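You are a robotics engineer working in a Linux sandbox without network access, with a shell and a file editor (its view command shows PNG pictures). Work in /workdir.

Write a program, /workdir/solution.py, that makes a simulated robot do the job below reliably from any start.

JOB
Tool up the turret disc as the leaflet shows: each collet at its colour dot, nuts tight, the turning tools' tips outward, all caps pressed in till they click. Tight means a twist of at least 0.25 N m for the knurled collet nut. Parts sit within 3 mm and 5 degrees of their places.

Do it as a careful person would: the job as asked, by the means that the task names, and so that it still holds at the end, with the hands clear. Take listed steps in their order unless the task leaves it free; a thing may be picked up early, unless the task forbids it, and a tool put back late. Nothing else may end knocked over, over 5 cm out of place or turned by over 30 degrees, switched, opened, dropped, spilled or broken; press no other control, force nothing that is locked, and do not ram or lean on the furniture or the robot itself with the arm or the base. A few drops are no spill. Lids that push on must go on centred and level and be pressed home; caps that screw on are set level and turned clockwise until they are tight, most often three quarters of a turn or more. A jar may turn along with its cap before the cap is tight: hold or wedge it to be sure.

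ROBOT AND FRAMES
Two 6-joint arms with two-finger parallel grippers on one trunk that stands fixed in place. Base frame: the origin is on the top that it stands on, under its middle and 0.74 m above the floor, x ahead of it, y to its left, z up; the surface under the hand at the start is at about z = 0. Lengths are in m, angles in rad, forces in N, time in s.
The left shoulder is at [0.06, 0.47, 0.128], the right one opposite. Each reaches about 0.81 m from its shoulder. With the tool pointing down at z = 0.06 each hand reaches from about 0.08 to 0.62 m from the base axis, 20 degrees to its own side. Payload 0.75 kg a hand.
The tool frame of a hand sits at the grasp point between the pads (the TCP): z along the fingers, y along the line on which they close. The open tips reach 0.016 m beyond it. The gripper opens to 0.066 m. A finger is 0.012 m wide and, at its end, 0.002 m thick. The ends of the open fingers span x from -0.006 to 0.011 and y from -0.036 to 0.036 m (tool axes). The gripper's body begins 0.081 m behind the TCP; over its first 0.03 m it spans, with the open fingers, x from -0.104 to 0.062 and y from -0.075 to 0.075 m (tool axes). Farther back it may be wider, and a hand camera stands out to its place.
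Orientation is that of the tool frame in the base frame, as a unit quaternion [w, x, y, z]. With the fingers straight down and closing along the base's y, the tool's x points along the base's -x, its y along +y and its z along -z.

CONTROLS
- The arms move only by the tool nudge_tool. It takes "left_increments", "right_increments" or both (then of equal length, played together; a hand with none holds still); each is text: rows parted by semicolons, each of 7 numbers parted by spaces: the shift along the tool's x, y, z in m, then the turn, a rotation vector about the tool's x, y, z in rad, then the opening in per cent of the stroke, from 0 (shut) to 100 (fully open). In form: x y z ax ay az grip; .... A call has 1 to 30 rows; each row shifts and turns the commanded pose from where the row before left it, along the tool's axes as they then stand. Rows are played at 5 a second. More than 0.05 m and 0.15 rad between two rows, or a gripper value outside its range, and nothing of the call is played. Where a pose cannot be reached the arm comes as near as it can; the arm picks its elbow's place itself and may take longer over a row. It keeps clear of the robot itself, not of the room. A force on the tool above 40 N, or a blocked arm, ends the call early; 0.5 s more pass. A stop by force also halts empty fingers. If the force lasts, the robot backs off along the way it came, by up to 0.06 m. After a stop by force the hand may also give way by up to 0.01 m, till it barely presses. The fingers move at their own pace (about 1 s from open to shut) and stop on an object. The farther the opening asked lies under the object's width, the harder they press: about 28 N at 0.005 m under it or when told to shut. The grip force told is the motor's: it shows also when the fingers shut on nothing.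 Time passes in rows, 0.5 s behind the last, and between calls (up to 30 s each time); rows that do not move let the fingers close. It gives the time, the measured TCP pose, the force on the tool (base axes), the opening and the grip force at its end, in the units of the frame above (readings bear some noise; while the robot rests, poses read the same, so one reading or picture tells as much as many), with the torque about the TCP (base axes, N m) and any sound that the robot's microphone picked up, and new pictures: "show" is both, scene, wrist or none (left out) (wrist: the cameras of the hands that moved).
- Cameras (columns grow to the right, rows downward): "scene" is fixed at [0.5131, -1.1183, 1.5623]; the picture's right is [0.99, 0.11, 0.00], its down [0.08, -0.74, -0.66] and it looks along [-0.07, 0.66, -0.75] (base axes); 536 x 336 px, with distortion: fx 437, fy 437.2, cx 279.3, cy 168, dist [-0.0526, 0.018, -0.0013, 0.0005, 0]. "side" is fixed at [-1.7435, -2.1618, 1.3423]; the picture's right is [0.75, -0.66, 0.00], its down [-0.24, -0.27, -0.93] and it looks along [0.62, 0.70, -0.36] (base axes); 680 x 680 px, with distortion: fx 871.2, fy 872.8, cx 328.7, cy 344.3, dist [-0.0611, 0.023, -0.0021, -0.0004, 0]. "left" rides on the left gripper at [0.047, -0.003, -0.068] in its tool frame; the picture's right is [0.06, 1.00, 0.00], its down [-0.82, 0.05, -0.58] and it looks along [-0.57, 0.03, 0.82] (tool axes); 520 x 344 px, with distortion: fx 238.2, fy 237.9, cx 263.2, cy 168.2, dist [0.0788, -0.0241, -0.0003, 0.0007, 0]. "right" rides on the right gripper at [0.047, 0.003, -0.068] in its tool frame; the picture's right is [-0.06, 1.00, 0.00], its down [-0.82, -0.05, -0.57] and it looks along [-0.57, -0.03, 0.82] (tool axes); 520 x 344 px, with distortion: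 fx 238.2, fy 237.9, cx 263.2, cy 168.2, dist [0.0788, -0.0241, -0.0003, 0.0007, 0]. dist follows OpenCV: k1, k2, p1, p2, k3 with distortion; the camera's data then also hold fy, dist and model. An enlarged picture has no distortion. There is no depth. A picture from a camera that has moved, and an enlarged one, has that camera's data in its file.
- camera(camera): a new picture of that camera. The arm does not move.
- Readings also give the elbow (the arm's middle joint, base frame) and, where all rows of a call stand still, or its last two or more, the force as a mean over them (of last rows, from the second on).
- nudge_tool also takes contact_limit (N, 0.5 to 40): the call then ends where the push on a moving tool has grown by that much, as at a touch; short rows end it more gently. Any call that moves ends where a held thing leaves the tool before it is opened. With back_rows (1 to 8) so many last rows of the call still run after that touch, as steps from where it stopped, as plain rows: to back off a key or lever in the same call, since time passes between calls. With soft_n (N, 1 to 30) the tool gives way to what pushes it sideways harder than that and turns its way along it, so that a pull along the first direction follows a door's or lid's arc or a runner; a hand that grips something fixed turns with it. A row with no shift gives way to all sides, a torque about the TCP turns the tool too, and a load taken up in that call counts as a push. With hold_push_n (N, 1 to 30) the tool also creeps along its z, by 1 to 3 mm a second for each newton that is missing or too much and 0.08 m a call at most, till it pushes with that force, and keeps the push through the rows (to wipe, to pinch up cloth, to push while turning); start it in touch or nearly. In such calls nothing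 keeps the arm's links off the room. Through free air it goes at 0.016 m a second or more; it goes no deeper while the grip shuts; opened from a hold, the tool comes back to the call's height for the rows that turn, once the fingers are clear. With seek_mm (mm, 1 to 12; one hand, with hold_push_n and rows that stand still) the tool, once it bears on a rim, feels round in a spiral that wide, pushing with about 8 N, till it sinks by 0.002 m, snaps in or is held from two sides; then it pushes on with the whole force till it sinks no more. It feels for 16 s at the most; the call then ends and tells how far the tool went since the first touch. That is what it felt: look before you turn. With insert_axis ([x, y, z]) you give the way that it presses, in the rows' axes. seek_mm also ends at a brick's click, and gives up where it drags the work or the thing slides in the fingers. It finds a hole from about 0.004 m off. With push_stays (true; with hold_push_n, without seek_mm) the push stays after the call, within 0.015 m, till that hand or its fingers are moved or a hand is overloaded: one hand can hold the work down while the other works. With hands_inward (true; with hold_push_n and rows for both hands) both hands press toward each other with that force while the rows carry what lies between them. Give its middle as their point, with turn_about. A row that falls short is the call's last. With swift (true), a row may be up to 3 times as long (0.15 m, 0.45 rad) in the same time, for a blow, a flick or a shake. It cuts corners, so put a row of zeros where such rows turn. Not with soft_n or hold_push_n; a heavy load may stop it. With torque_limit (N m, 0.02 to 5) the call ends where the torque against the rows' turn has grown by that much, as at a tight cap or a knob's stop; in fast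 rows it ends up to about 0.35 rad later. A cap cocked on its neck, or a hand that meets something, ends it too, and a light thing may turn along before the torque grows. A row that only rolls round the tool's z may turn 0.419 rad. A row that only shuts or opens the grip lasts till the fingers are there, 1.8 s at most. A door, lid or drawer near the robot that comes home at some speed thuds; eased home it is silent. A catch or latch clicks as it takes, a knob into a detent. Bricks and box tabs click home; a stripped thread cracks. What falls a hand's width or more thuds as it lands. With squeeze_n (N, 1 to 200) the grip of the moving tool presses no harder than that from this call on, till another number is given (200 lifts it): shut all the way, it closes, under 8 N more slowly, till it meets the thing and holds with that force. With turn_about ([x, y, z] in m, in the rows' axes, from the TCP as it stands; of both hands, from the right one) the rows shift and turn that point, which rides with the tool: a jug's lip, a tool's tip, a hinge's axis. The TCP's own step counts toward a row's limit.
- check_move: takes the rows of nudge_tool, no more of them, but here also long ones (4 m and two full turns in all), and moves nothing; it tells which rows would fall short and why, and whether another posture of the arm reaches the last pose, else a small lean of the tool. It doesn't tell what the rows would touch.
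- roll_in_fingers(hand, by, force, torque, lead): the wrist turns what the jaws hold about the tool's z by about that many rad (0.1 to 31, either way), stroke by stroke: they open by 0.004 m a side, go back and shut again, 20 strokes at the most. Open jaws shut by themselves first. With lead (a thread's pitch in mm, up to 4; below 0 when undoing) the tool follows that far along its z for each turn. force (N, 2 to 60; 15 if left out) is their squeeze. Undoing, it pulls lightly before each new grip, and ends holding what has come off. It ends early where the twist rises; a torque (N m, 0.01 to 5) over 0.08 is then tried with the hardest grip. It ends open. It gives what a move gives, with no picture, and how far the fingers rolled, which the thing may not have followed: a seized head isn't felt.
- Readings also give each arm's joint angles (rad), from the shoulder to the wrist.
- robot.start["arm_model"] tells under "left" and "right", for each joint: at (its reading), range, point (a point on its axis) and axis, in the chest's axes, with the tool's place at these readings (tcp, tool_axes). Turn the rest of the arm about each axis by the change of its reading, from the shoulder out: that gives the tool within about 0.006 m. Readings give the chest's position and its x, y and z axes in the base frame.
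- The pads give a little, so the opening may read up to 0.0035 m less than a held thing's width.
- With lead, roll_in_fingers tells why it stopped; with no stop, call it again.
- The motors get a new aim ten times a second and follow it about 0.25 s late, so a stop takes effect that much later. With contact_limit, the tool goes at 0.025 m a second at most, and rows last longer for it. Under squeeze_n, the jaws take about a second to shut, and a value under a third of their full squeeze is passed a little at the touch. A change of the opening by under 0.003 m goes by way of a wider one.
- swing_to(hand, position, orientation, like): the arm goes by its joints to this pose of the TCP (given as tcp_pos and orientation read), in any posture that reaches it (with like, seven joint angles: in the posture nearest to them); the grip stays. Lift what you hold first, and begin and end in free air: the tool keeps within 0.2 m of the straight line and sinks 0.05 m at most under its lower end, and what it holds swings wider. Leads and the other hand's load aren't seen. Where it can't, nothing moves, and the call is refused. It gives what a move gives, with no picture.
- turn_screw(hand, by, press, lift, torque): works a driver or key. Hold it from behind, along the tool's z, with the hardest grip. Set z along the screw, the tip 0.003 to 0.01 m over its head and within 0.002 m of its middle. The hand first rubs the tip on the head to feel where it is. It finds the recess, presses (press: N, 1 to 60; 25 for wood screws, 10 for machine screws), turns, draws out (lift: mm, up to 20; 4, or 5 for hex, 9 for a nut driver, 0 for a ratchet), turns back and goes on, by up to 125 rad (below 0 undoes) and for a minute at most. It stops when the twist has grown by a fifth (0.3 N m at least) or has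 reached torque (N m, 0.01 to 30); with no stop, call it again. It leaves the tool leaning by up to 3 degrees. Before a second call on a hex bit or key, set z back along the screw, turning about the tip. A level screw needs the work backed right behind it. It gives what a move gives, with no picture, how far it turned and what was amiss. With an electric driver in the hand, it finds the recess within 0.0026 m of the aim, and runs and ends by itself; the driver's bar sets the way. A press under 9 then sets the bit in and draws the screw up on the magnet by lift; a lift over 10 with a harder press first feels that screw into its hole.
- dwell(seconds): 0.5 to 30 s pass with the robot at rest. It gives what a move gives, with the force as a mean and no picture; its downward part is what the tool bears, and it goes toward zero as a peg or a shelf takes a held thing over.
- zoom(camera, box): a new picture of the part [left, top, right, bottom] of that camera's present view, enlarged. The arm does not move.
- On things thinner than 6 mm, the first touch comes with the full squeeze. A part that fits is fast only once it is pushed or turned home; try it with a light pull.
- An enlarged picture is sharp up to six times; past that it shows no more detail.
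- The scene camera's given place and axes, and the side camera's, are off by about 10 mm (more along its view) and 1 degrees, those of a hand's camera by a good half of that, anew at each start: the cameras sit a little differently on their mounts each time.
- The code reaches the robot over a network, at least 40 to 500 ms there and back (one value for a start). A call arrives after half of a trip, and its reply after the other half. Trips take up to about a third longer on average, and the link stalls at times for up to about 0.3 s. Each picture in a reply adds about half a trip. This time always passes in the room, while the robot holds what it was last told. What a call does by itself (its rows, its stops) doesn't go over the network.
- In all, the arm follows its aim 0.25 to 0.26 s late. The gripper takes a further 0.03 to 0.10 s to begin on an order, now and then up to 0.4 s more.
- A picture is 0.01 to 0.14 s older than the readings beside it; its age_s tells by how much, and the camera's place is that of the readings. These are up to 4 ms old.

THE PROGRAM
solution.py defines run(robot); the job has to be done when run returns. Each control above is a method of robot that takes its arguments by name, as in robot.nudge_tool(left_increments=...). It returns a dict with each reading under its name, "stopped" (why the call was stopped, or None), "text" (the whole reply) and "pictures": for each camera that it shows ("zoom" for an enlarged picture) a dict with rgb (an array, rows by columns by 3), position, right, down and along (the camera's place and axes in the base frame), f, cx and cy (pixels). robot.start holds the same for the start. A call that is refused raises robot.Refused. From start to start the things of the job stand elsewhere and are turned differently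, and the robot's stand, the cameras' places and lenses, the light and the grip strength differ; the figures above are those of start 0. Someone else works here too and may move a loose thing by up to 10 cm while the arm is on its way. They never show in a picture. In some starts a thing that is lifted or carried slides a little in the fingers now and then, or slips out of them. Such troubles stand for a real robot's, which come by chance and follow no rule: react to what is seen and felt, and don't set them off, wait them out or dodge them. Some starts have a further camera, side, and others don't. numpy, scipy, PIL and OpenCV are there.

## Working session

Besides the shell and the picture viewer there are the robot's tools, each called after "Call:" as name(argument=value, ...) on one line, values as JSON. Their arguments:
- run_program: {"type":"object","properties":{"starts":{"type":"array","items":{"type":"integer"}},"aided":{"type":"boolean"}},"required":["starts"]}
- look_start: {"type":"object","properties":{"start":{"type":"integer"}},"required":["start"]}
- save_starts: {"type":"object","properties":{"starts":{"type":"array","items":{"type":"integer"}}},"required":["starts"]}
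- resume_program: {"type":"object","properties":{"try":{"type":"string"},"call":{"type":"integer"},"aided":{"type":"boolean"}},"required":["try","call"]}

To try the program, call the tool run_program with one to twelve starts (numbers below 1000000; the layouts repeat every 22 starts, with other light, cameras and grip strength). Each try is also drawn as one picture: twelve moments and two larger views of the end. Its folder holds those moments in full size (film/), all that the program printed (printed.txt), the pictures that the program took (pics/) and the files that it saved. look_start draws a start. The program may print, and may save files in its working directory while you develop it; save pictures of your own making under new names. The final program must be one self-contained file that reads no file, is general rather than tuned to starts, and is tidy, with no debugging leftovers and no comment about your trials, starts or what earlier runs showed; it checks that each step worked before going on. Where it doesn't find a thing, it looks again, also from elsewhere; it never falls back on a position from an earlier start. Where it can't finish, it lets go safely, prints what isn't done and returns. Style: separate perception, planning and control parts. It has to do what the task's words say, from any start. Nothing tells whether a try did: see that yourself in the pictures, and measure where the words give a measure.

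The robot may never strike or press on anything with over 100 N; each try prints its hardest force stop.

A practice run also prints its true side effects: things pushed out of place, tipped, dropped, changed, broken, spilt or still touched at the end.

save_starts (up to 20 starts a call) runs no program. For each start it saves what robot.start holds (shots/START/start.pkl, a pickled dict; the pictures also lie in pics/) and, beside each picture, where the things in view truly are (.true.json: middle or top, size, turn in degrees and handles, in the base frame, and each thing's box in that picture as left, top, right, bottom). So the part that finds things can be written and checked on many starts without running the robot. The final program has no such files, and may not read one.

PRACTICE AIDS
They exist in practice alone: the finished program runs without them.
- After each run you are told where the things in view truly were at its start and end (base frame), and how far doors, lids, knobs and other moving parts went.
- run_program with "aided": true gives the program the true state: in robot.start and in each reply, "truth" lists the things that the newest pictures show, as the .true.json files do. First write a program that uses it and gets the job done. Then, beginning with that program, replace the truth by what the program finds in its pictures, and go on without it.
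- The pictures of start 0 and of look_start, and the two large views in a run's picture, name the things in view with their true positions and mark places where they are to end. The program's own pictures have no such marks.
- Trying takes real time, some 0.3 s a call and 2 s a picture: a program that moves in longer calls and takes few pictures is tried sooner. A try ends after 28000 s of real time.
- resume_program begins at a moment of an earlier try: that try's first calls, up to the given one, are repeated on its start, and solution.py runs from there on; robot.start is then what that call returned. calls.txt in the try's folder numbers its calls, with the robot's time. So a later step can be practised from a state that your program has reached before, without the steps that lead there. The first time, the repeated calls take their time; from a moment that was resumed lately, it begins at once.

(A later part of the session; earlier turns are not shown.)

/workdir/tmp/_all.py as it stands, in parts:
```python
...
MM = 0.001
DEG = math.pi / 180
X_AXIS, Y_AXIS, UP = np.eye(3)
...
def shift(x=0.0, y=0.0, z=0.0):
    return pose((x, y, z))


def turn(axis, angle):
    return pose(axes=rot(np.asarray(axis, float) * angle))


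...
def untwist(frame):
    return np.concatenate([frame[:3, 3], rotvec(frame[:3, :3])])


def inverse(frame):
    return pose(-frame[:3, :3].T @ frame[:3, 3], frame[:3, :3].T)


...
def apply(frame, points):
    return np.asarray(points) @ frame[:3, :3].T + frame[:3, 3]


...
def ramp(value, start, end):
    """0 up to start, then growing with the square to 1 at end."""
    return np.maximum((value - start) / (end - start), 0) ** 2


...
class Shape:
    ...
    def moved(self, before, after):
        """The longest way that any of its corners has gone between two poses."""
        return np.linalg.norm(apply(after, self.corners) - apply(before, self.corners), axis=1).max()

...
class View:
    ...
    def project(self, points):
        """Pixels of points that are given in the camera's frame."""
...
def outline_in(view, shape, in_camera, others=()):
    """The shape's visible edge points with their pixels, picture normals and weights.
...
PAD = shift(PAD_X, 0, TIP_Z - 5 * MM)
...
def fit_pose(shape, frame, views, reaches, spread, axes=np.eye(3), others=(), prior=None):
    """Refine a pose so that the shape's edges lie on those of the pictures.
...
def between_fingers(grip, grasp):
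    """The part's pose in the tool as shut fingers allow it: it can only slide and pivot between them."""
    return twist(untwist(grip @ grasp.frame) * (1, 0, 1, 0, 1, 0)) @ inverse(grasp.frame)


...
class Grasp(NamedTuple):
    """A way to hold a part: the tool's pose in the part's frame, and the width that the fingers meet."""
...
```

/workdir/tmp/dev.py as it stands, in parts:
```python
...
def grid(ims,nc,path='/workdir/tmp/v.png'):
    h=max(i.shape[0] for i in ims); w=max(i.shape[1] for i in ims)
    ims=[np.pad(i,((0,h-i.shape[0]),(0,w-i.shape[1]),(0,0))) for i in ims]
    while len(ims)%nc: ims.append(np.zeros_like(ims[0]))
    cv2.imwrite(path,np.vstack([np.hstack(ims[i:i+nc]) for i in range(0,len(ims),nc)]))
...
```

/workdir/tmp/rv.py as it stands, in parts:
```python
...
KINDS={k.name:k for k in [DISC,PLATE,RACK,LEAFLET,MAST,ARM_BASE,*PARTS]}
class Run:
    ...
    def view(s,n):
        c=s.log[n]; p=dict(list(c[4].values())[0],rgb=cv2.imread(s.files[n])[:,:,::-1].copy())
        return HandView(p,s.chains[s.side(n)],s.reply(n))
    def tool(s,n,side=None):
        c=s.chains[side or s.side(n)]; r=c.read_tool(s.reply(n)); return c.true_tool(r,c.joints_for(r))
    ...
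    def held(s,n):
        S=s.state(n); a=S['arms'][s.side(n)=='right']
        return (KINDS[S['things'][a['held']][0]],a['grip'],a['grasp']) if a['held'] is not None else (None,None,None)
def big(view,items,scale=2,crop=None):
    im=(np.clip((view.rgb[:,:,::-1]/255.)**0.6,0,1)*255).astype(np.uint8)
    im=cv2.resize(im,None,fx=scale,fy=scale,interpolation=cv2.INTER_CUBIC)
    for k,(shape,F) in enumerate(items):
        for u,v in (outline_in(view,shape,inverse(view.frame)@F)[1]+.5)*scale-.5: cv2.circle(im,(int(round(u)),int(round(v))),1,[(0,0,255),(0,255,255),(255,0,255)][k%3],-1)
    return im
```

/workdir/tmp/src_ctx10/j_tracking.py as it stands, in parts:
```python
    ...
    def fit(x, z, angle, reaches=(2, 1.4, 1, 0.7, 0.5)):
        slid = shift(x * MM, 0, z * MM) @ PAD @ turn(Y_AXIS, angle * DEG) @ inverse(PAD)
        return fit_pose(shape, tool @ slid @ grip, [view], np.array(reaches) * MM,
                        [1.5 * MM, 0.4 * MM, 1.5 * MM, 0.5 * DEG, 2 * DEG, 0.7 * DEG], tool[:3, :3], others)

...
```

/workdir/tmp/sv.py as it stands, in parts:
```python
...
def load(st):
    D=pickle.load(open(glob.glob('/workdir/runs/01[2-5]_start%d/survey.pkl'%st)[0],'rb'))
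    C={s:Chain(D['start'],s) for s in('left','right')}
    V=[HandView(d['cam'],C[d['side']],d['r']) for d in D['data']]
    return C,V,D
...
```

View /workdir/tmp/v.png

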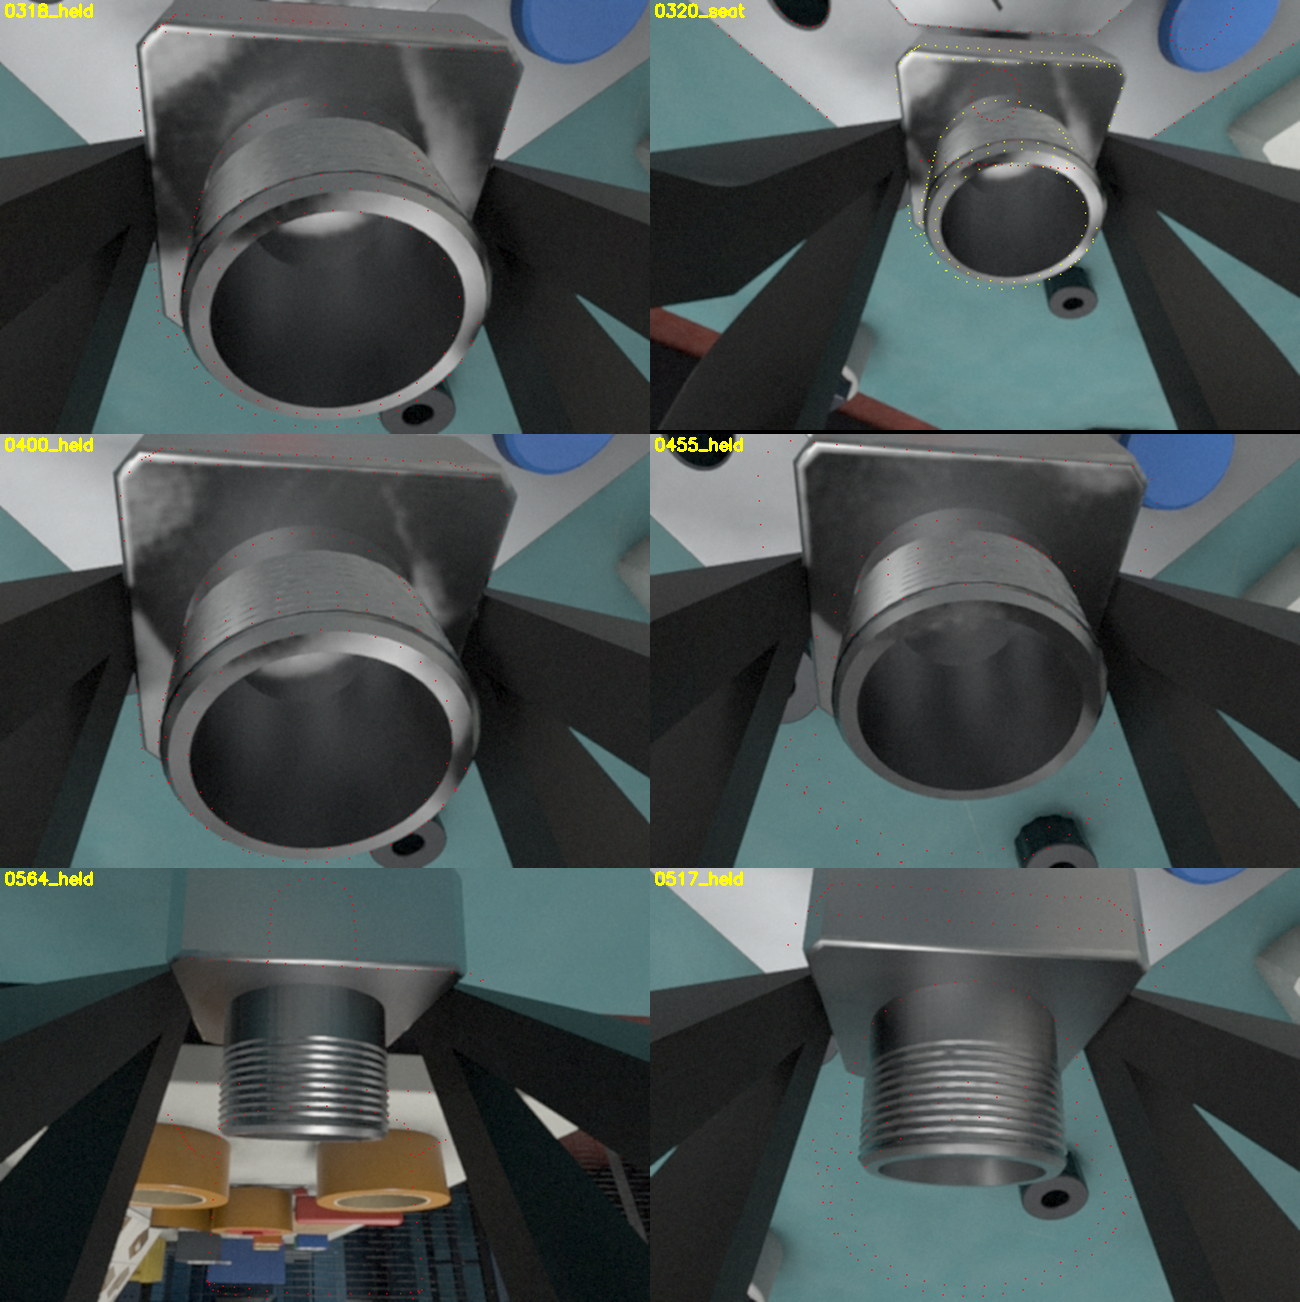

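```bash
cd /workdir; grep -n "held\|insert" runs/037_start144/dev.txt | head -12 | cut -c1-120; cat > tmp/t74.py <<'E'
exec(open('/workdir/tmp/rv.py').read())
np.set_printoptions(precision=1,suppress=True,linewidth=200)
R=Run('037_start144'); ims=[]; rng=np.random.default_rng(0)
for n in (318,400,455,517):
    v=R.view(n); kind,grip,g=R.held(318); tool=R.tool(n); res=[]
    for k in range(400):
        a=rng.uniform(-1,1)*(6 if n<450 else 50); o=rng.normal(size=3)*(2.5,1.5,2.5)
        s=shift(*o*MM)@PAD@turn(Y_AXIS,a*DEG)@inverse(PAD)
        f=fit_pose(kind.shape,tool@s@grip,[v],np.array((3,2,1.4,1,.7,.5))*MM,[3*MM,3*MM,3*MM,3*DEG,4*DEG,3*DEG],tool[:3,:3])
        G=inverse(tool)@f.frame; res.append((f.support,untwist(inverse(PAD)@G@inverse(grip)@PAD),f.frame))
    res.sort(key=lambda r:-r[0])
    for r in res[:30:6]: print(n,'%.2f'%r[0],r[1][:3]/MM,r[1][3:]/DEG)
    ims.append(big(v,[(kind.shape,res[0][2])],1.3))
grid(ims,2)
E
python tmp/t74.py
```

```text
6:[124] insert the orange cap in the middle l p0 h13 w52 c0.0 o66
7:[126]  held 0.49/147 [ 0.1  1.2 -1.8] [-0.2  0.2 -0. ]
16:[175] insert the blue cap at station 3 l p-5 h14 w32 c0.1 o48
17:[177]  held 0.67/91 [-0.5  1.7  1. ] [-0.1 -0.7  0. ]
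25:[208] insert the blue cap at station 6 l p0 h13 w32 c0.2 o48
26:[210]  held 0.66/89 [-0.9 -0.1  4.2] [-0.1  0.2 -0. ]
34:[241] insert the blue cap at station 8 l p0 h14 w32 c0.0 o48
35:[243]  held 0.51/90 [-1.2  0.9  3.1] [ 0.   0.5 -0. ]
43:[276] insert the collet holder at station 4 l p-14 h38 w46 c0.1 o62
44:[278]  held 0.56/195 [-0.9  1.2 -0.2] [-0.1  0.2 -0.4]
52:[316] insert the collet holder at station 2 l p0 h36 w46 c0.1 o62
53:[318]  held 0.19/175 [0.2 1.8 0.5] [ 0.3 -0.4 -0.1]
318 0.53 [1.9 2.2 0.9] [0.8 2.8 0.2]
318 0.42 [1.3 2.  1.2] [1.1 1.9 0.1]
318 0.32 [1.4 2.6 0.4] [-1.2 -1.  -1.9]
318 0.30 [1.6 2.  2.5] [ 0.3  5.  -0.1]
318 0.28 [1.8 2.2 2.7] [-1.7  3.  -0.3]
400 0.54 [ 1.7  2.1 -0. ] [ 0.9  3.8 -1.1]
400 0.32 [ 0.8  2.6 -0.3] [-0.5 -0.6 -2.1]
400 0.31 [1.1 2.4 0.8] [ 0.9  6.1 -0.2]
400 0.29 [1.  2.2 2.4] [ 0.   3.9 -0.2]
400 0.27 [-1.5  2.3  2.1] [ 0.   0.9 -0.9]
455 0.26 [-1.2  2.1  2.2] [ -1.9 -15.9   0.6]
455 0.24 [1.  1.  4.9] [ 0.2 47.1  1. ]
455 0.22 [0.3 1.2 4. ] [-0.3 43.2  0.6]
455 0.21 [-0.7  0.9 -2. ] [ -0.4 -16.8   0.6]
455 0.20 [1.6 2.7 0.4] [-2.   0.9  0.3]
517 0.48 [3.1 1.9 3.5] [-0.1 37.1 -0.6]
517 0.23 [ 7.2  0.5 -0.2] [ -0.1 -24.7  -0.1]
517 0.21 [-0.4  1.7 -0.5] [  0.7 -36.    0.1]
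517 0.21 [ 1.7 -0.4 -1. ] [ -0.4 -32.5   0.2]
517 0.20 [ 5.1 -0.4  0.7] [ -1.2 -46.2  -0.5]
```

View /workdir/tmp/v.png

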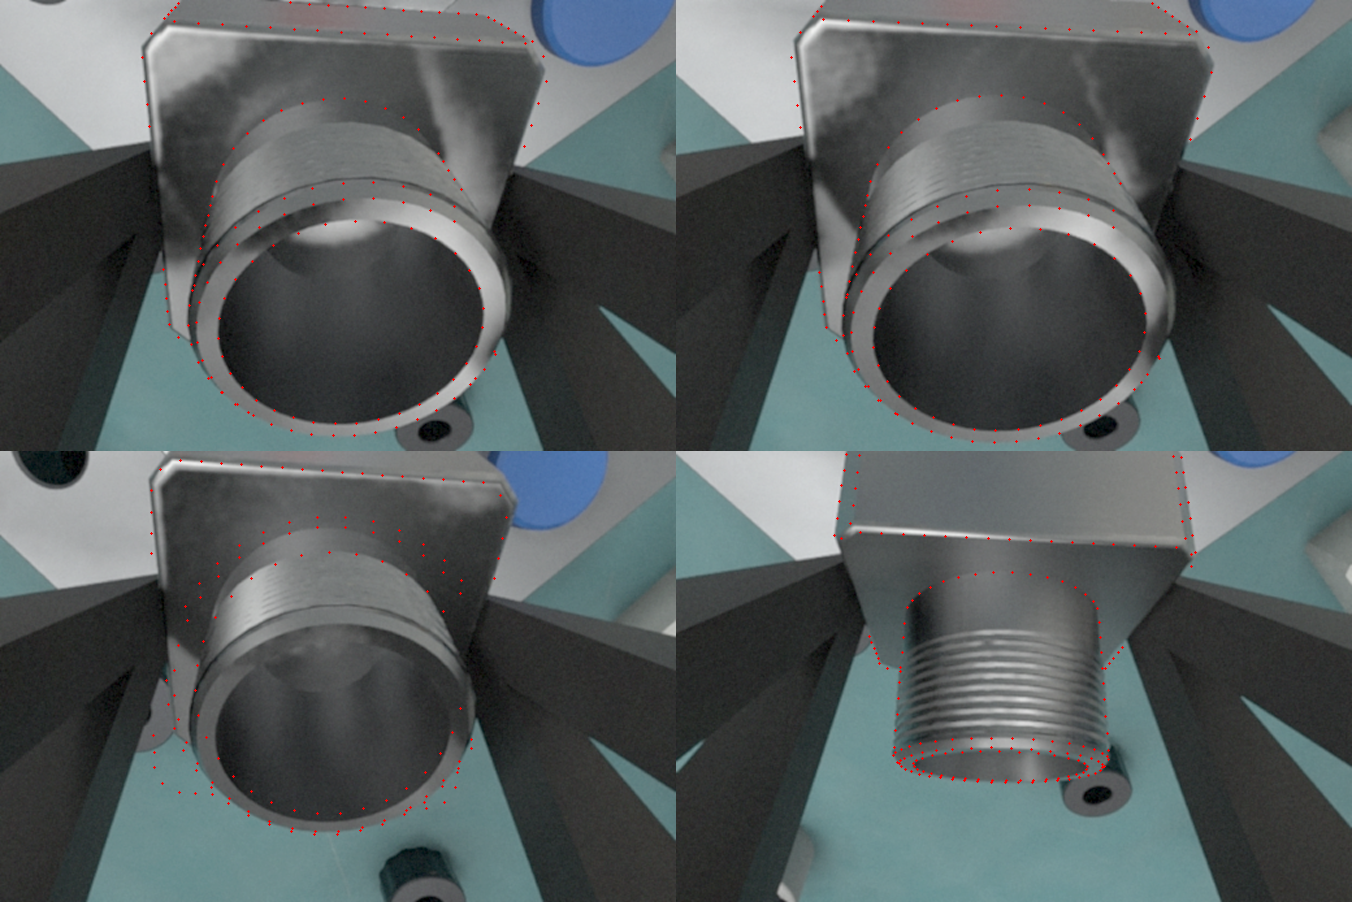

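```bash
cd /workdir; cat src/c_view.py
```

```text
# =============================================================================
# Perception: pictures and edge fitting
# =============================================================================

COLOURS = ["table", "grey", "white", "steel", "black", "red", "orange", "yellow", "gold", "green", "blue"]
TABLE_COLOUR = np.array([70, 112, 113], np.float32)


class View:
    """A picture with its lens; frame is the camera's pose (right, down, along)."""

    def __init__(self, picture):
        self.rgb = np.ascontiguousarray(picture["rgb"], np.uint8)
        self.height, self.width = self.rgb.shape[:2]
        self.focal = np.array([picture["f"], picture.get("fy", picture["f"])], float)
        self.centre = np.array([picture["cx"], picture["cy"]], float)
        self.dist = np.array(picture.get("dist", np.zeros(5)), float)
        axes = np.column_stack([picture["right"], picture["down"], picture["along"]])
        self.frame = pose(picture["position"], Rotation.from_matrix(axes).as_matrix())
        self.blocked = np.zeros((self.height, self.width), bool)
        self.gains = np.ones(3, np.float32)

    @cached_property
    def tones(self):
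        return cv2.GaussianBlur(np.log(self.rgb.astype(np.float32) + 25), (0, 0), 0.7)

    def project(self, points):
        """Pixels of points that are given in the camera's frame."""
        xy = points[..., :2] / np.maximum(points[..., 2:], 1e-3)
        x, y = xy[..., 0], xy[..., 1]
        k1, k2, p1, p2, _ = self.dist
        r2 = np.minimum(x * x + y * y, 2.5)
        scale = 1 + k1 * r2 + k2 * r2 * r2
        bent = np.stack([x * scale + 2 * p1 * x * y + p2 * (r2 + 2 * x * x),
                         y * scale + 2 * p2 * x * y + p1 * (r2 + 2 * y * y)], axis=-1)
        return bent * self.focal + self.centre

    def pixels(self, points):
        return self.project(apply(inverse(self.frame), points))

    def rays(self, pixels):
        """Directions in the camera's frame, scaled to unit depth."""
        lens = np.array([[self.focal[0], 0, self.centre[0]], [0, self.focal[1], self.centre[1]], [0, 0, 1]])
        xy = cv2.undistortPoints(np.asarray(pixels, float).reshape(-1, 1, 2), lens, self.dist)[:, 0]
        return np.column_stack([xy, np.ones(len(xy))])

    def on_level(self, pixels, z):
        """Where the rays through the pixels meet the level plane at height z."""
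        rays = self.rays(pixels) @ self.frame[:3, :3].T
        eye = self.frame[:3, 3]
        return eye + rays * ((z - eye[2]) / np.minimum(rays[:, 2], -1e-3))[:, None]

    def shows(self, pixels, border=2):
        u, v = np.rint(np.clip(pixels, -1e4, 1e4)).astype(int).T
        inside = (u >= border) & (v >= border) & (u < self.width - border) & (v < self.height - border)
        return inside & ~self.blocked[np.clip(v, 0, self.height - 1), np.clip(u, 0, self.width - 1)]

    @cached_property
    def grain(self):
        """The edge strength that plain surfaces show."""
        steps = np.linalg.norm(self.tones[::3, 2:] - self.tones[::3, :-2], axis=2)[~self.blocked[::3, 1:-1]] / 2
        return max(0.008, 1.3 * np.median(steps))

    def edge_profiles(self, pixels, normals, reach):
        """Edge strength along each normal, from -reach to reach pixels."""
        steps = np.arange(-reach - 1, reach + 2)[None, :, None]
        total = 0
        for aside in (-1.2, 0, 1.2):
            spots = pixels[:, None] + steps * normals[:, None] + aside * (normals[:, ::-1] * (1, -1))[:, None]
            total = total + cv2.remap(self.tones, spots.astype(np.float32), None, cv2.INTER_LINEAR,
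                                      borderMode=cv2.BORDER_REPLICATE)
        return np.linalg.norm(total[:, 2:] - total[:, :-2], axis=2) / 6

    @cached_property
    def edge_maps(self):
        """For each of eight directions, how surely an edge runs that way near each pixel."""
        smooth = cv2.GaussianBlur(self.tones, (0, 0), 0.7)
        blur = max(1.0, self.focal[0] / 300)
        dx, dy = cv2.Sobel(smooth, -1, 1, 0) / 8, cv2.Sobel(smooth, -1, 0, 1) / 8
        xx, yy, xy = (dx * dx).sum(2), (dy * dy).sum(2), (dx * dy).sum(2)
        strength = np.sqrt(xx + yy)
        direction = 0.5 * np.arctan2(2 * xy, xx - yy)
        floor = 1.3 * self.grain
        quality = np.clip((strength - floor) / (strength + floor), 0, 1) * ~self.blocked
        return np.array([cv2.GaussianBlur(quality * np.cos(direction - k * math.pi / 8) ** 8, (0, 0), blur) * blur ** 0.7
                         for k in range(8)], np.float32)

    def box_round(self, pixels, most_zoom):
        """A part of the picture, of its own proportions, that holds the pixels."""
        size = np.array([self.width, self.height])
        low, high = pixels.min(axis=0) - 4, pixels.max(axis=0) + 4
        span = size * np.clip(((high - low) / size).max(), 1 / most_zoom, 1)
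        corner = np.clip((low + high - span) / 2, 0, size - span)
        return [int(value) for value in (*corner, *(corner + span))]

    def silhouette(self, solid, frame, floor):
        """Corner pixels of the area that a solid covers above a level, or None if it is out of sight."""
        spots = apply(frame, solid.skin)
        spots = apply(inverse(self.frame), spots[spots[:, 2] > floor])
        spots = spots[np.abs(spots[:, :2]).max(axis=1) < 3 * spots[:, 2]]
        return cv2.convexHull(np.rint(self.project(spots)).astype(np.int32)) if len(spots) > 2 else None

    def paint(self, bodies, floor=-np.inf):
        """A picture of the colour numbers that these (shape, pose) would show; 0 where there is none."""
        canvas = np.zeros((self.height, self.width), np.uint8)
        for shape, frame in bodies:
            eye = apply(inverse(frame), self.frame[:3, 3])
            for solid in sorted(shape.solids, key=lambda s: -(s.normals @ eye - s.offsets).max()):
                corners = self.silhouette(solid, frame, floor)
                if corners is not None:
                    cv2.fillConvexPoly(canvas, corners, COLOURS.index(solid.colour))
        return canvas

    def table_colour(self):
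        hue, saturation, value = cv2.split(cv2.cvtColor(self.rgb, cv2.COLOR_RGB2HSV))
        return self.rgb[(abs(hue - 90.0) < 12) & (saturation > 60) & (value > 50) & ~self.blocked]

    @cached_property
    def colours(self):
        """For each colour's name, the pixels that may be of that colour."""
        rgb = cv2.GaussianBlur(self.rgb, (0, 0), 0.7) * self.gains
        hsv = cv2.cvtColor(np.clip(rgb, 0, 255).astype(np.uint8), cv2.COLOR_RGB2HSV)
        hue, saturation, value = cv2.split(hsv)
        table = (hue > 80) & (hue < 99) & (saturation > 62) & (value > 38)
        pale = saturation < 62
        yellow = (hue > 16) & (hue < 36) & (saturation > 110) & (value > 45)
        return {"table": table, "yellow": yellow, "gold": yellow,
                "red": ((hue < 6) | (hue > 172)) & (saturation > 110) & (value > 60),
                "orange": (hue >= 6) & (hue <= 16) & (saturation > 140) & (value > 80),
                "green": (hue > 54) & (hue < 78) & (saturation > 95) & (value > 45),
                "blue": (hue > 101) & (hue < 125) & (saturation > 105) & (value > 55),
                "black": ~table & (value < 92) & ((saturation < 105) | (value < 45)),
                "white": pale & (value > 125), "grey": pale & (value > 55), "steel": pale & (value > 55)}


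class HandView(View):
    """A hand camera's picture, placed by the arm's calibration, with the fingers masked out."""

    def __init__(self, picture, chain, reply):
        super().__init__(picture)
        self.chain = chain
        self.read_frame = self.frame
        self.joints = chain.read_joints(reply)
        self.gap = reply[chain.side + "_finger_gap"]
        self.relocate()

    def relocate(self):
        self.frame = self.chain.true_camera(self.read_frame, self.joints)
        self.gains = self.chain.camera_gains
        fingers = self.paint([(finger_shape(round(self.gap / MM, 1)), self.frame @ inverse(self.chain.true_mount()))])
        margin = int(self.focal[0] / (110 if self.chain.calibrated else 22))
        self.blocked = cv2.dilate(fingers, np.ones((2 * margin + 1, 2 * margin + 1))) > 0
        self.__dict__.pop("colours", None)


def outline_in(view, shape, in_camera, others=()):
    """The shape's visible edge points with their pixels, picture normals and weights.

    others lists (shape, pose in the camera) of things that may stand in the way.
    """
    points, tangents, weights = shape.seen_from(inverse(in_camera)[:3, 3])
    spots = apply(in_camera, points)
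    pixels = view.project(spots)
    steps = view.project(apply(in_camera, points + tangents * 1e-4)) - pixels
    keep = view.shows(pixels) & (spots[:, 2] > 0.01)
    middle = apply(in_camera, shape.middle)
    for other, frame in others:
        centre = apply(frame, other.middle)
        nearest = middle * np.clip(centre @ middle / (middle @ middle), 0, 1)
        if np.linalg.norm(centre - nearest) < other.radius + shape.radius:
            back = inverse(frame)
            keep[keep] = ~other.hides(apply(back, spots[keep]), back[:3, 3])
    return points[keep], pixels[keep], unit(steps[keep, ::-1] * (1, -1)), weights[keep]


def match_edges(view, shape, in_camera, reach, others=()):
    """For each visible edge point, the picture's best edge within reach pixels.

    Returns the points, their normals, the matched pixels, the matches' weights
    and the points' own weights.
    """
    points, pixels, normals, weights = outline_in(view, shape, in_camera, others)
    if not len(points):
        return points, normals, pixels, weights, weights
    reach = max(2, int(round(reach)))
    strength = view.edge_profiles(pixels, normals, reach + 1)
    left, middle, right = strength[:, :-2], strength[:, 1:-1], strength[:, 2:]
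    offsets = np.arange(-reach, reach + 1)
    quality = np.clip((middle - view.grain) / (middle + view.grain), 0, 1) * ((middle >= left) & (middle > right))
    best = np.argmax(quality * np.exp(-0.5 * (offsets / (0.7 * reach)) ** 2), axis=1)
    pick = np.arange(len(points)), best
    fine = 0.5 * (left - right)[pick] / np.minimum((left - 2 * middle + right)[pick], -1e-6)
    found = pixels + normals * (offsets[best] + np.clip(fine, -0.5, 0.5))[:, None]
    return points, normals, found, weights * quality[pick] * view.shows(found), weights
```

```bash
cd /workdir; cat > tmp/t75.py <<'E'
exec(open('/workdir/tmp/rv.py').read())
np.set_printoptions(precision=1,suppress=True,linewidth=200)
out=[]
for name in sys.argv[1:]:
    R=Run(name); prev=None
    for f in R.D['fits']:
        if f[1]!='held': continue
        n=f[0]; kind,grip,g=R.held(n)
        if kind is None: continue
        k0=max(k for k in R.D['states'] if k<=n); tool=R.tool(n)
        if prev and prev[0]>k0: grip=prev[1]
        prev=(n,inverse(tool)@f[2]); c=R.log[n]; v=R.view(n)
        old=fit_pose(kind.shape,f[2],[v],np.array([.5])*MM,[1e-6]*6)
        out.append(dict(name=name,n=n,kind=kind.name,start=between_fingers(grip,Grasp(*g)),old=(old.support,old.seen,prev[1])))
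pickle.dump(out,open('/workdir/tmp/heldset.pkl','wb')); print(len(out))
E
python tmp/t75.py 035_start13{4,6,7,8} 037_start139 037_start14{0,2,3,4}
cat > tmp/t76.py <<'E'
exec(open('/workdir/tmp/rv.py').read())
np.set_printoptions(precision=1,suppress=True,linewidth=200)
exec(open('/workdir/tmp/new_held.py').read())
S=pickle.load(open('/workdir/tmp/heldset.pkl','rb')); part=int(sys.argv[1]); RR={}; res=[]; t0=time.time()
for d in S[part::2]:
    R=RR.get(d['name']) or RR.setdefault(d['name'],Run(d['name'])); n=d['n']; v=R.view(n); tool=R.tool(n); shape=KINDS[d['kind']].shape
    f=sight_held(v,tool,shape,d['start']); G=inverse(tool)@f.frame; res.append(dict(d,new=(f.support,f.seen,G)))
pickle.dump(res,open('/workdir/tmp/heldres%d.pkl'%part,'wb')); print('%.2f s each'%((time.time()-t0)/len(res)))
E
cat > tmp/t77.py <<'E'
exec(open('/workdir/tmp/rv.py').read())
np.set_printoptions(precision=1,suppress=True,linewidth=200)
res=sorted(sum((pickle.load(open('/workdir/tmp/heldres%d.pkl'%i,'rb')) for i in (0,1)),[]),key=lambda d:(d['name'],d['n']))
res=[d for d in res if not(d['name']=='035_start134' and d['n']>1460)]
print('mean old %.3f new %.3f'%tuple(np.mean([d[k][0] for d in res]) for k in('old','new')),'low old',sum(d['old'][0]<.35 for d in res),'new',sum(d['new'][0]<.35 for d in res),len(res))
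for d in res:
    sh=KINDS[d['kind']].shape; rel=lambda G:(lambda t:np.r_[t[:3]/MM,t[4]/DEG])(untwist(inverse(PAD)@G@inverse(d['start'])@PAD))
    if d['new'][0]<.35 or (np.linalg.norm((d['new'][2]-d['old'][2])[:3,3])>float(sys.argv[1])*MM and d['old'][0]>=.35): print(d['name'][-3:],d['n'],d['kind'],'%.2f/%d -> %.2f/%d'%(*d['old'][:2],*d['new'][:2]),rel(d['old'][2]),rel(d['new'][2]),'foot',(d['new'][2]-d['old'][2])[:3,3]/MM)
E
cat > tmp/new_held.py <<'E'
def edge_field(view, radius):
    smooth = cv2.GaussianBlur(view.tones, (0, 0), 0.7)
    dx, dy = cv2.Sobel(smooth, -1, 1, 0) / 8, cv2.Sobel(smooth, -1, 0, 1) / 8
    xx, yy, xy = (dx * dx).sum(2), (dy * dy).sum(2), (dx * dy).sum(2)
    strength = np.sqrt(xx + yy)
    direction = 0.5 * np.arctan2(2 * xy, xx - yy)
    floor = 1.3 * view.grain
    quality = np.clip((strength - floor) / (strength + floor), 0, 1) * ~view.blocked
    kernel = cv2.getStructuringElement(cv2.MORPH_ELLIPSE, (2 * int(radius) + 1,) * 2)
    return np.array([cv2.GaussianBlur(cv2.dilate(cv2.GaussianBlur(quality * np.cos(direction - k * math.pi / 8) ** 8,(0,0),1), kernel), (0, 0), radius)
                     for k in range(8)], np.float32)

def slips(view, tool, shape, grip):
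    into = inverse(view.frame) @ tool
    maps = edge_field(view, max(1, float(os.environ.get('RAD',0.35)) * MM * view.focal[0] / apply(into @ grip, shape.middle)[2]))
    steps = np.arange(-12, 12.1, 1)
    moves = np.stack(np.meshgrid(steps, (-1.4, 0, 1.4), steps), axis=-1).reshape(-1, 3) * MM
    angles = np.arange(-48, 49, 3)
    scores, frames = [], []
    for angle in angles:
        pivoted = PAD @ turn(Y_AXIS, angle * DEG) @ inverse(PAD) @ grip
        points, _, normals, weights = outline_in(view, shape, into @ pivoted)
        some = slice(None, None, len(points) // 70 + 1)
        u, v = np.rint(view.project(apply(into @ pivoted, points[some]) + (moves @ into[:3, :3].T)[:, None])).astype(int).T
        bins = np.rint(np.arctan2(normals[some, 1], normals[some, 0]) * 8 / math.pi).astype(int) % 8
        inside = (u >= 0) & (v >= 0) & (u < view.width) & (v < view.height)
        scores.append(weights[some] @ (maps[bins[:, None], v.clip(0, view.height - 1), u.clip(0, view.width - 1)] * inside) / (weights[some].sum() + 5))
        frames.append(pivoted)
    return np.array(scores), angles, moves, frames

def sight_held(view, tool, shape, grip):
    scores, angles, moves, frames = slips(view, tool, shape, grip)
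    def refine(start):
        return fit_pose(shape, tool @ start, [view], np.array((1.2, 1, 0.7, 0.5, 0.5)) * MM, [1.5 * MM, 0.7 * MM, 1.5 * MM, 0.5 * DEG, 2 * DEG, 0.7 * DEG], tool[:3, :3])
    away = np.hypot(np.linalg.norm(moves, axis=1) / MM, angles[:, None] * 0.5)
    fits = [fit_pose(shape, tool @ grip, [view], np.array((2, 1.4, 1, 0.7, 0.5)) * MM, [1.5 * MM, 0.7 * MM, 1.5 * MM, 0.5 * DEG, 2 * DEG, 0.7 * DEG], tool[:3, :3])]
    for limit, count in ((4.5, 5), (np.inf, 10)):
        merit = scores * (away < limit) * (1 - 0.004 * away)
        for _ in range(count):
            a, m = np.unravel_index(merit.argmax(), merit.shape)
            fits.append(refine(shift(*moves[m]) @ frames[a]))
            merit[np.ix_(np.abs(angles - angles[a]) < 4, np.linalg.norm(moves - moves[m], axis=1) < 1.8 * MM)] = 0
    return max(fits, key=lambda fit: fit.support * fit.seen / (fit.seen + 10) * (1 - 0.25 * ramp(shape.moved(tool @ grip, fit.frame), 0, 0.012)))
E
(python tmp/t76.py 0 & python tmp/t76.py 1; wait); python tmp/t77.py 1.5
```

```text
309
0.39 s each
0.40 s each
mean old 0.603 new 0.627 low old 37 new 24 299
134 460 turning holder 0.44/76 -> 0.67/76 [ 1.1 -0.1  1.5  1.3] [ 1.2 -2.1  1.5  1.5] foot [ 0.1 -1.8 -0.1]
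134 681 spot drill 0.75/4 -> 0.80/4 [ 0.2 -0.   2.  -0.1] [ 1.  -0.1  2.   3. ] foot [ 3.1 -0.1  1.3]
134 758 twist drill 0.76/32 -> 0.79/33 [-0.2  0.  -1.9  1.3] [-2.1  0.1 -1.1  3.2] foot [-0.7 -0.3  2.3]
134 784 twist drill 0.77/34 -> 0.84/34 [-0.2  0.2 -2.1  0.8] [-1.1  0.2 -1.1  2.5] foot [ 0.1 -0.4  2.2]
134 837 reamer 0.58/38 -> 0.84/36 [ 0.  -0.6 -0.  -0. ] [ 1.9 -0.7 -0.9  6.2] foot [ 5.3 -1.3  5.8]
134 839 reamer 0.54/44 -> 0.80/42 [ 0.5 -0.4 -0.3  0.7] [-2.4 -0.7  2.3  7.4] foot [ 1.  -1.6  9.9]
134 856 reamer 0.54/43 -> 0.74/40 [-1.5 -0.2 -0.  -0.1] [ 1.1 -0.8  1.2  5.2] foot [ 5.5 -1.5  6.9]
134 876 reamer 0.71/40 -> 0.80/43 [ 0.3 -0.3 -2.7  0.3] [-2.9 -0.2 -1.6  2.7] foot [-1.7 -0.4  3.4]
134 1451 facing tool 0.40/61 -> 0.32/133 [  0.    0.5   0.9 -23.2] [-1.3 -0.9  3.9 -3.3] foot [-3.8 -1.4 13.1]
136 546 green collet 0.40/56 -> 0.47/72 [ 0.3  0.2 -2.8  0.2] [-0.9  1.3  0.7  1.9] foot [-0.8  1.2  2.8]
136 657 twist drill 0.64/6 -> 0.74/41 [ 1.5 -0.  -0.2  0.1] [ 2.2 -0.1 -0.3  2.8] foot [ 3.  -0.1  1.1]
136 700 reamer 0.57/40 -> 0.63/39 [ 0.4 -0.4  1.7  0.5] [ 1.9  0.1 -2.7  2.8] foot [ 2.7  0.2 -2.3]
138 348 collet holder 0.53/149 -> 0.63/147 [-1.2 -0.4 -0.5  1.3] [-1.9 -0.5 -1.  -0.3] foot [-1.8 -0.1 -1.1]
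138 1197 threading tool 0.64/58 -> 0.64/64 [-0.9  0.1  0.7 -0.2] [ 2.   1.2 -1.5 -6. ] foot [1.1 0.7 1.5]
138 1232 threading tool 0.46/136 -> 0.48/133 [-0.9 -0.  -0.6  1. ] [ 0.5 -0.1 -4.8  0.6] foot [ 1.3 -0.  -4.4]
139 671 spot drill 0.75/10 -> 0.68/27 [-0.2  0.4 -2.   0.2] [-1.4 -0.   1.2  5.8] foot [ 3.3 -0.3  5.8]
139 699 spot drill 0.78/11 -> 0.75/30 [-0.7  0.3  1.7  0.6] [ 2.9  1.7  0.  12.7] foot [12.9  1.5  3.2]
139 763 twist drill 0.62/30 -> 0.62/31 [ 1.4  0.1 -0.1  1.2] [-1.8 -0.   3.4  1.3] foot [-3.2 -0.4  3.7]
139 790 twist drill 0.51/26 -> 0.74/33 [0.3 0.1 0.  0.8] [-5.2  0.7  2.8  4.2] foot [-3.6 -0.1  5.2]
139 833 twist drill 0.74/31 -> 0.78/28 [-2.3  0.2  0.7 -1.6] [-3.2  1.7 -1.5 -1.5] foot [-0.9  1.4 -2.2]
139 1250 facing tool 0.59/163 -> 0.53/162 [-0.3 -0.3  0.1  1.3] [ 0.2 -0.2 -1.9  1.3] foot [ 0.5  0.  -2.1]
139 1282 facing tool 0.78/89 -> 0.60/85 [-0.2  0.6  0.4  0.4] [-2.5  1.1  2.2 -0.9] foot [-3.   0.8  1.7]
139 1350 threading tool 0.44/168 -> 0.37/163 [0.1 0.4 0.7 1.5] [-0.   0.4  0.2  0.3] foot [-1.4 -0.4 -0.5]
142 634 spot drill 0.65/7 -> 0.64/39 [ 0.5  1.5  0.4 -0.4] [ 0.2  1.8  2.2 -5.4] foot [-4.2  0.1 -0.8]
142 651 spot drill 0.62/41 -> 0.53/40 [-0.2  1.  -1.9  7.3] [ 2.9  1.8  0.1 -6.2] foot [-7.6  1.3 -4.5]
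142 671 spot drill 0.59/29 -> 0.59/28 [-0.2  0.6 -1.9 -0.4] [-2.   0.2  3.1 -2.9] foot [-3.8 -0.5  4. ]
142 685 spot drill 0.65/33 -> 0.62/25 [1.4 0.8 0.  0.1] [-0.2  0.2 -0.1 -0.2] foot [-1.8 -0.5 -0.3]
142 700 spot drill 0.62/30 -> 0.59/29 [ 0.9  0.5 -0.4  0.9] [-1.1  0.4  3.1  0.2] foot [-2.6 -0.3  3.2]
142 718 spot drill 0.56/38 -> 0.72/22 [ 0.   2.   0.1 -0.8] [ 2.8 -0.1 -4.3 -2.5] foot [ 1.4 -2.  -5. ]
142 735 spot drill 0.74/5 -> 0.87/35 [ 1.9  0.1  0.5 -0.4] [ 4.   0.1 -5.  -2.8] foot [ 0.1 -0.  -6.3]
142 752 spot drill 0.64/25 -> 0.56/40 [0.1 2.3 0.3 0.1] [-3.1  1.7  1.   3. ] foot [-0.8 -0.   1.6]
143 431 turning holder 0.38/167 -> 0.44/145 [ 0.8  0.4 -1.9  0.8] [ 1.9 -0.1 -6.  -1. ] foot [-0.8 -0.7 -3.7]
143 754 twist drill 0.77/17 -> 0.67/33 [ 0.5 -1.   0.4 -0.7] [-0.8 -1.3  2.  -1.8] foot [-2.2 -0.5  1.1]
143 788 reamer 0.25/41 -> 0.19/36 [ 0.  -0.4  8.8  0. ] [0.7 0.1 2.9 2.9] foot [ 2.4  0.8 -5.9]
144 318 collet holder 0.20/176 -> 0.32/187 [ 0.2  1.8  0.5 -0.4] [1.3 1.8 3.6 6.4] foot [6.  0.1 3.1]
144 336 collet holder 0.28/176 -> 0.28/140 [-0.2  2.1  0.3 -0.7] [-0.3  1.8 -1.4 -5.9] foot [-3.8 -0.2 -2.1]
144 352 collet holder 0.30/176 -> 0.35/177 [-0.1  2.  -0.7 -0.3] [0.8 1.7 2.  8.6] foot [ 7.5 -0.2  2.6]
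144 367 collet holder 0.24/179 -> 0.22/186 [-0.4  2.1  0.6 -0.5] [-1.2  1.6  2.1  0. ] foot [-0.4 -0.4  1.6]
144 385 collet holder 0.25/178 -> 0.25/137 [-0.1  2.1  0.3 -0.1] [-0.9  1.6 -0.1 -9.4] foot [-7.5 -0.3 -1.4]
144 400 collet holder 0.36/179 -> 0.24/173 [-0.1  2.4 -0.8 -0.9] [-0.1  1.9 -1.7 -3.7] foot [-2.  -0.6 -1.1]
144 418 collet holder 0.22/185 -> 0.23/189 [ 0.1 -0.  -0.7 -0.1] [-2.1  1.5  2.4 -0.2] foot [-2.2  1.5  3.1]
144 453 collet holder 0.25/122 -> 0.22/130 [-0.   0.4 -0.  -0. ] [-0.1  0.4  0.2 -0.4] foot [-0.3  0.1  0.1]
144 455 collet holder 0.22/119 -> 0.21/170 [ 1.2  0.2 -1.6  0.6] [2.1 0.  1.2 5.9] foot [ 4.2 -0.   3.5]
144 468 collet holder 0.20/131 -> 0.32/150 [-0.5 -0.4  1.  -0.6] [-2.5  1.5  9.9 -3.8] foot [-3.9  2.   8.4]
144 481 collet holder 0.24/109 -> 0.27/142 [ 0.4 -0.3 -3.6 -0.5] [-2.   1.5  8.7 -3.3] foot [-4.   1.9 11.8]
144 491 collet holder 0.25/127 -> 0.24/130 [-0.  -0.3 -0.  -0. ] [-1.2  1.4 -0.4 -0.5] foot [-1.4  1.8 -0.4]
144 493 collet holder 0.20/151 -> 0.20/151 [ 0.  -0.2 -0.2 -0.2] [ 0.  -0.2 -0.2 -0.2] foot [0. 0. 0.]
144 503 collet holder 0.17/181 -> 0.16/181 [ 0.  -0.4 -0.   0. ] [ 0.1 -0.2  0.2  0.3] foot [0.2 0.3 0.2]
144 505 collet holder 0.18/182 -> 0.17/168 [-0.9 -0.4  0.3 -0.3] [-3.2 -1.4 -0.2 -6.4] foot [-5.7 -1.1 -0.9]
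144 517 collet holder 0.10/173 -> 0.16/171 [-0.2  1.2 -0.  -0. ] [-3.9 -1.3  0.9  0.1] foot [-3.6 -2.6  1. ]
144 528 collet holder 0.11/181 -> 0.15/175 [-0.5  0.1  0.7 -0. ] [-3.7 -1.4  2.  -0.7] foot [-3.6 -1.5  1.3]
144 539 collet holder 0.12/187 -> 0.14/194 [ 0.   1.5 -0.   0. ] [-0.8 -0.2  4.   0.8] foot [-0.4 -1.7  4. ]
144 541 collet holder 0.12/192 -> 0.14/193 [-0.2 -0.2  0.6 -0.1] [-2.4 -0.1  3.5 -3.2] foot [-4.  0.  3.]
144 551 collet holder 0.15/163 -> 0.13/193 [-0.6 -1.6 -4.  -1.4] [-0.7 -1.4  1.3  2.2] foot [2.  0.2 5.2]
144 561 collet holder 0.28/121 -> 0.28/120 [-0.   1.3 -0.   0. ] [ 0.   1.3 -0.   0. ] foot [ 0. -0. -0.]
144 564 collet holder 0.29/124 -> 0.26/132 [ 1.2  1.3 -0.7  0.3] [ 0.7  1.2 -0.1 -0.4] foot [-0.7 -0.2  0.7]
```

```bash
cd /workdir; wc -l src/*.py solution.py; cat tmp/mk.sh; ls runs | tail -12
```

```text
   282 src/a_geometry.py
   122 src/b_kinematics.py
   194 src/c_view.py
   240 src/d_catalogue.py
    45 src/e_fitting.py
    55 src/f_calibration.py
    79 src/g_world.py
   192 src/h_search.py
    53 src/i_survey.py
    57 src/j_tracking.py
   102 src/k_clearance.py
   221 src/l_grasps.py
    71 src/m_lookout.py
   215 src/n_routes.py
    32 src/o_strokes.py
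   240 src/p_arm.py
   138 src/q_scout.py
   110 src/r_handling.py
   193 src/s_fitter.py
   117 src/t_job.py
  2796 solution.py
  5554 total
#!/bin/bash
# usage: mk.sh [extra.py]  -> solution.py = src/*.py (+ extra)
cd /workdir; python - "$@" <<'P'
import glob,sys
parts=[open(f).read().strip('\n') for f in sorted(glob.glob('src/*.py'))+sys.argv[1:]]
open('solution.py','w').write('\n\n\n'.join(parts)+'\n')
P
python -m py_compile solution.py && wc -l solution.py; [ $# -gt 0 ] || python tmp/lint.py -u
035_start136
035_start137
035_start138
036_start118
037_start139
037_start140
037_start141
037_start142
037_start143
037_start144
037_start145
037_start146
```

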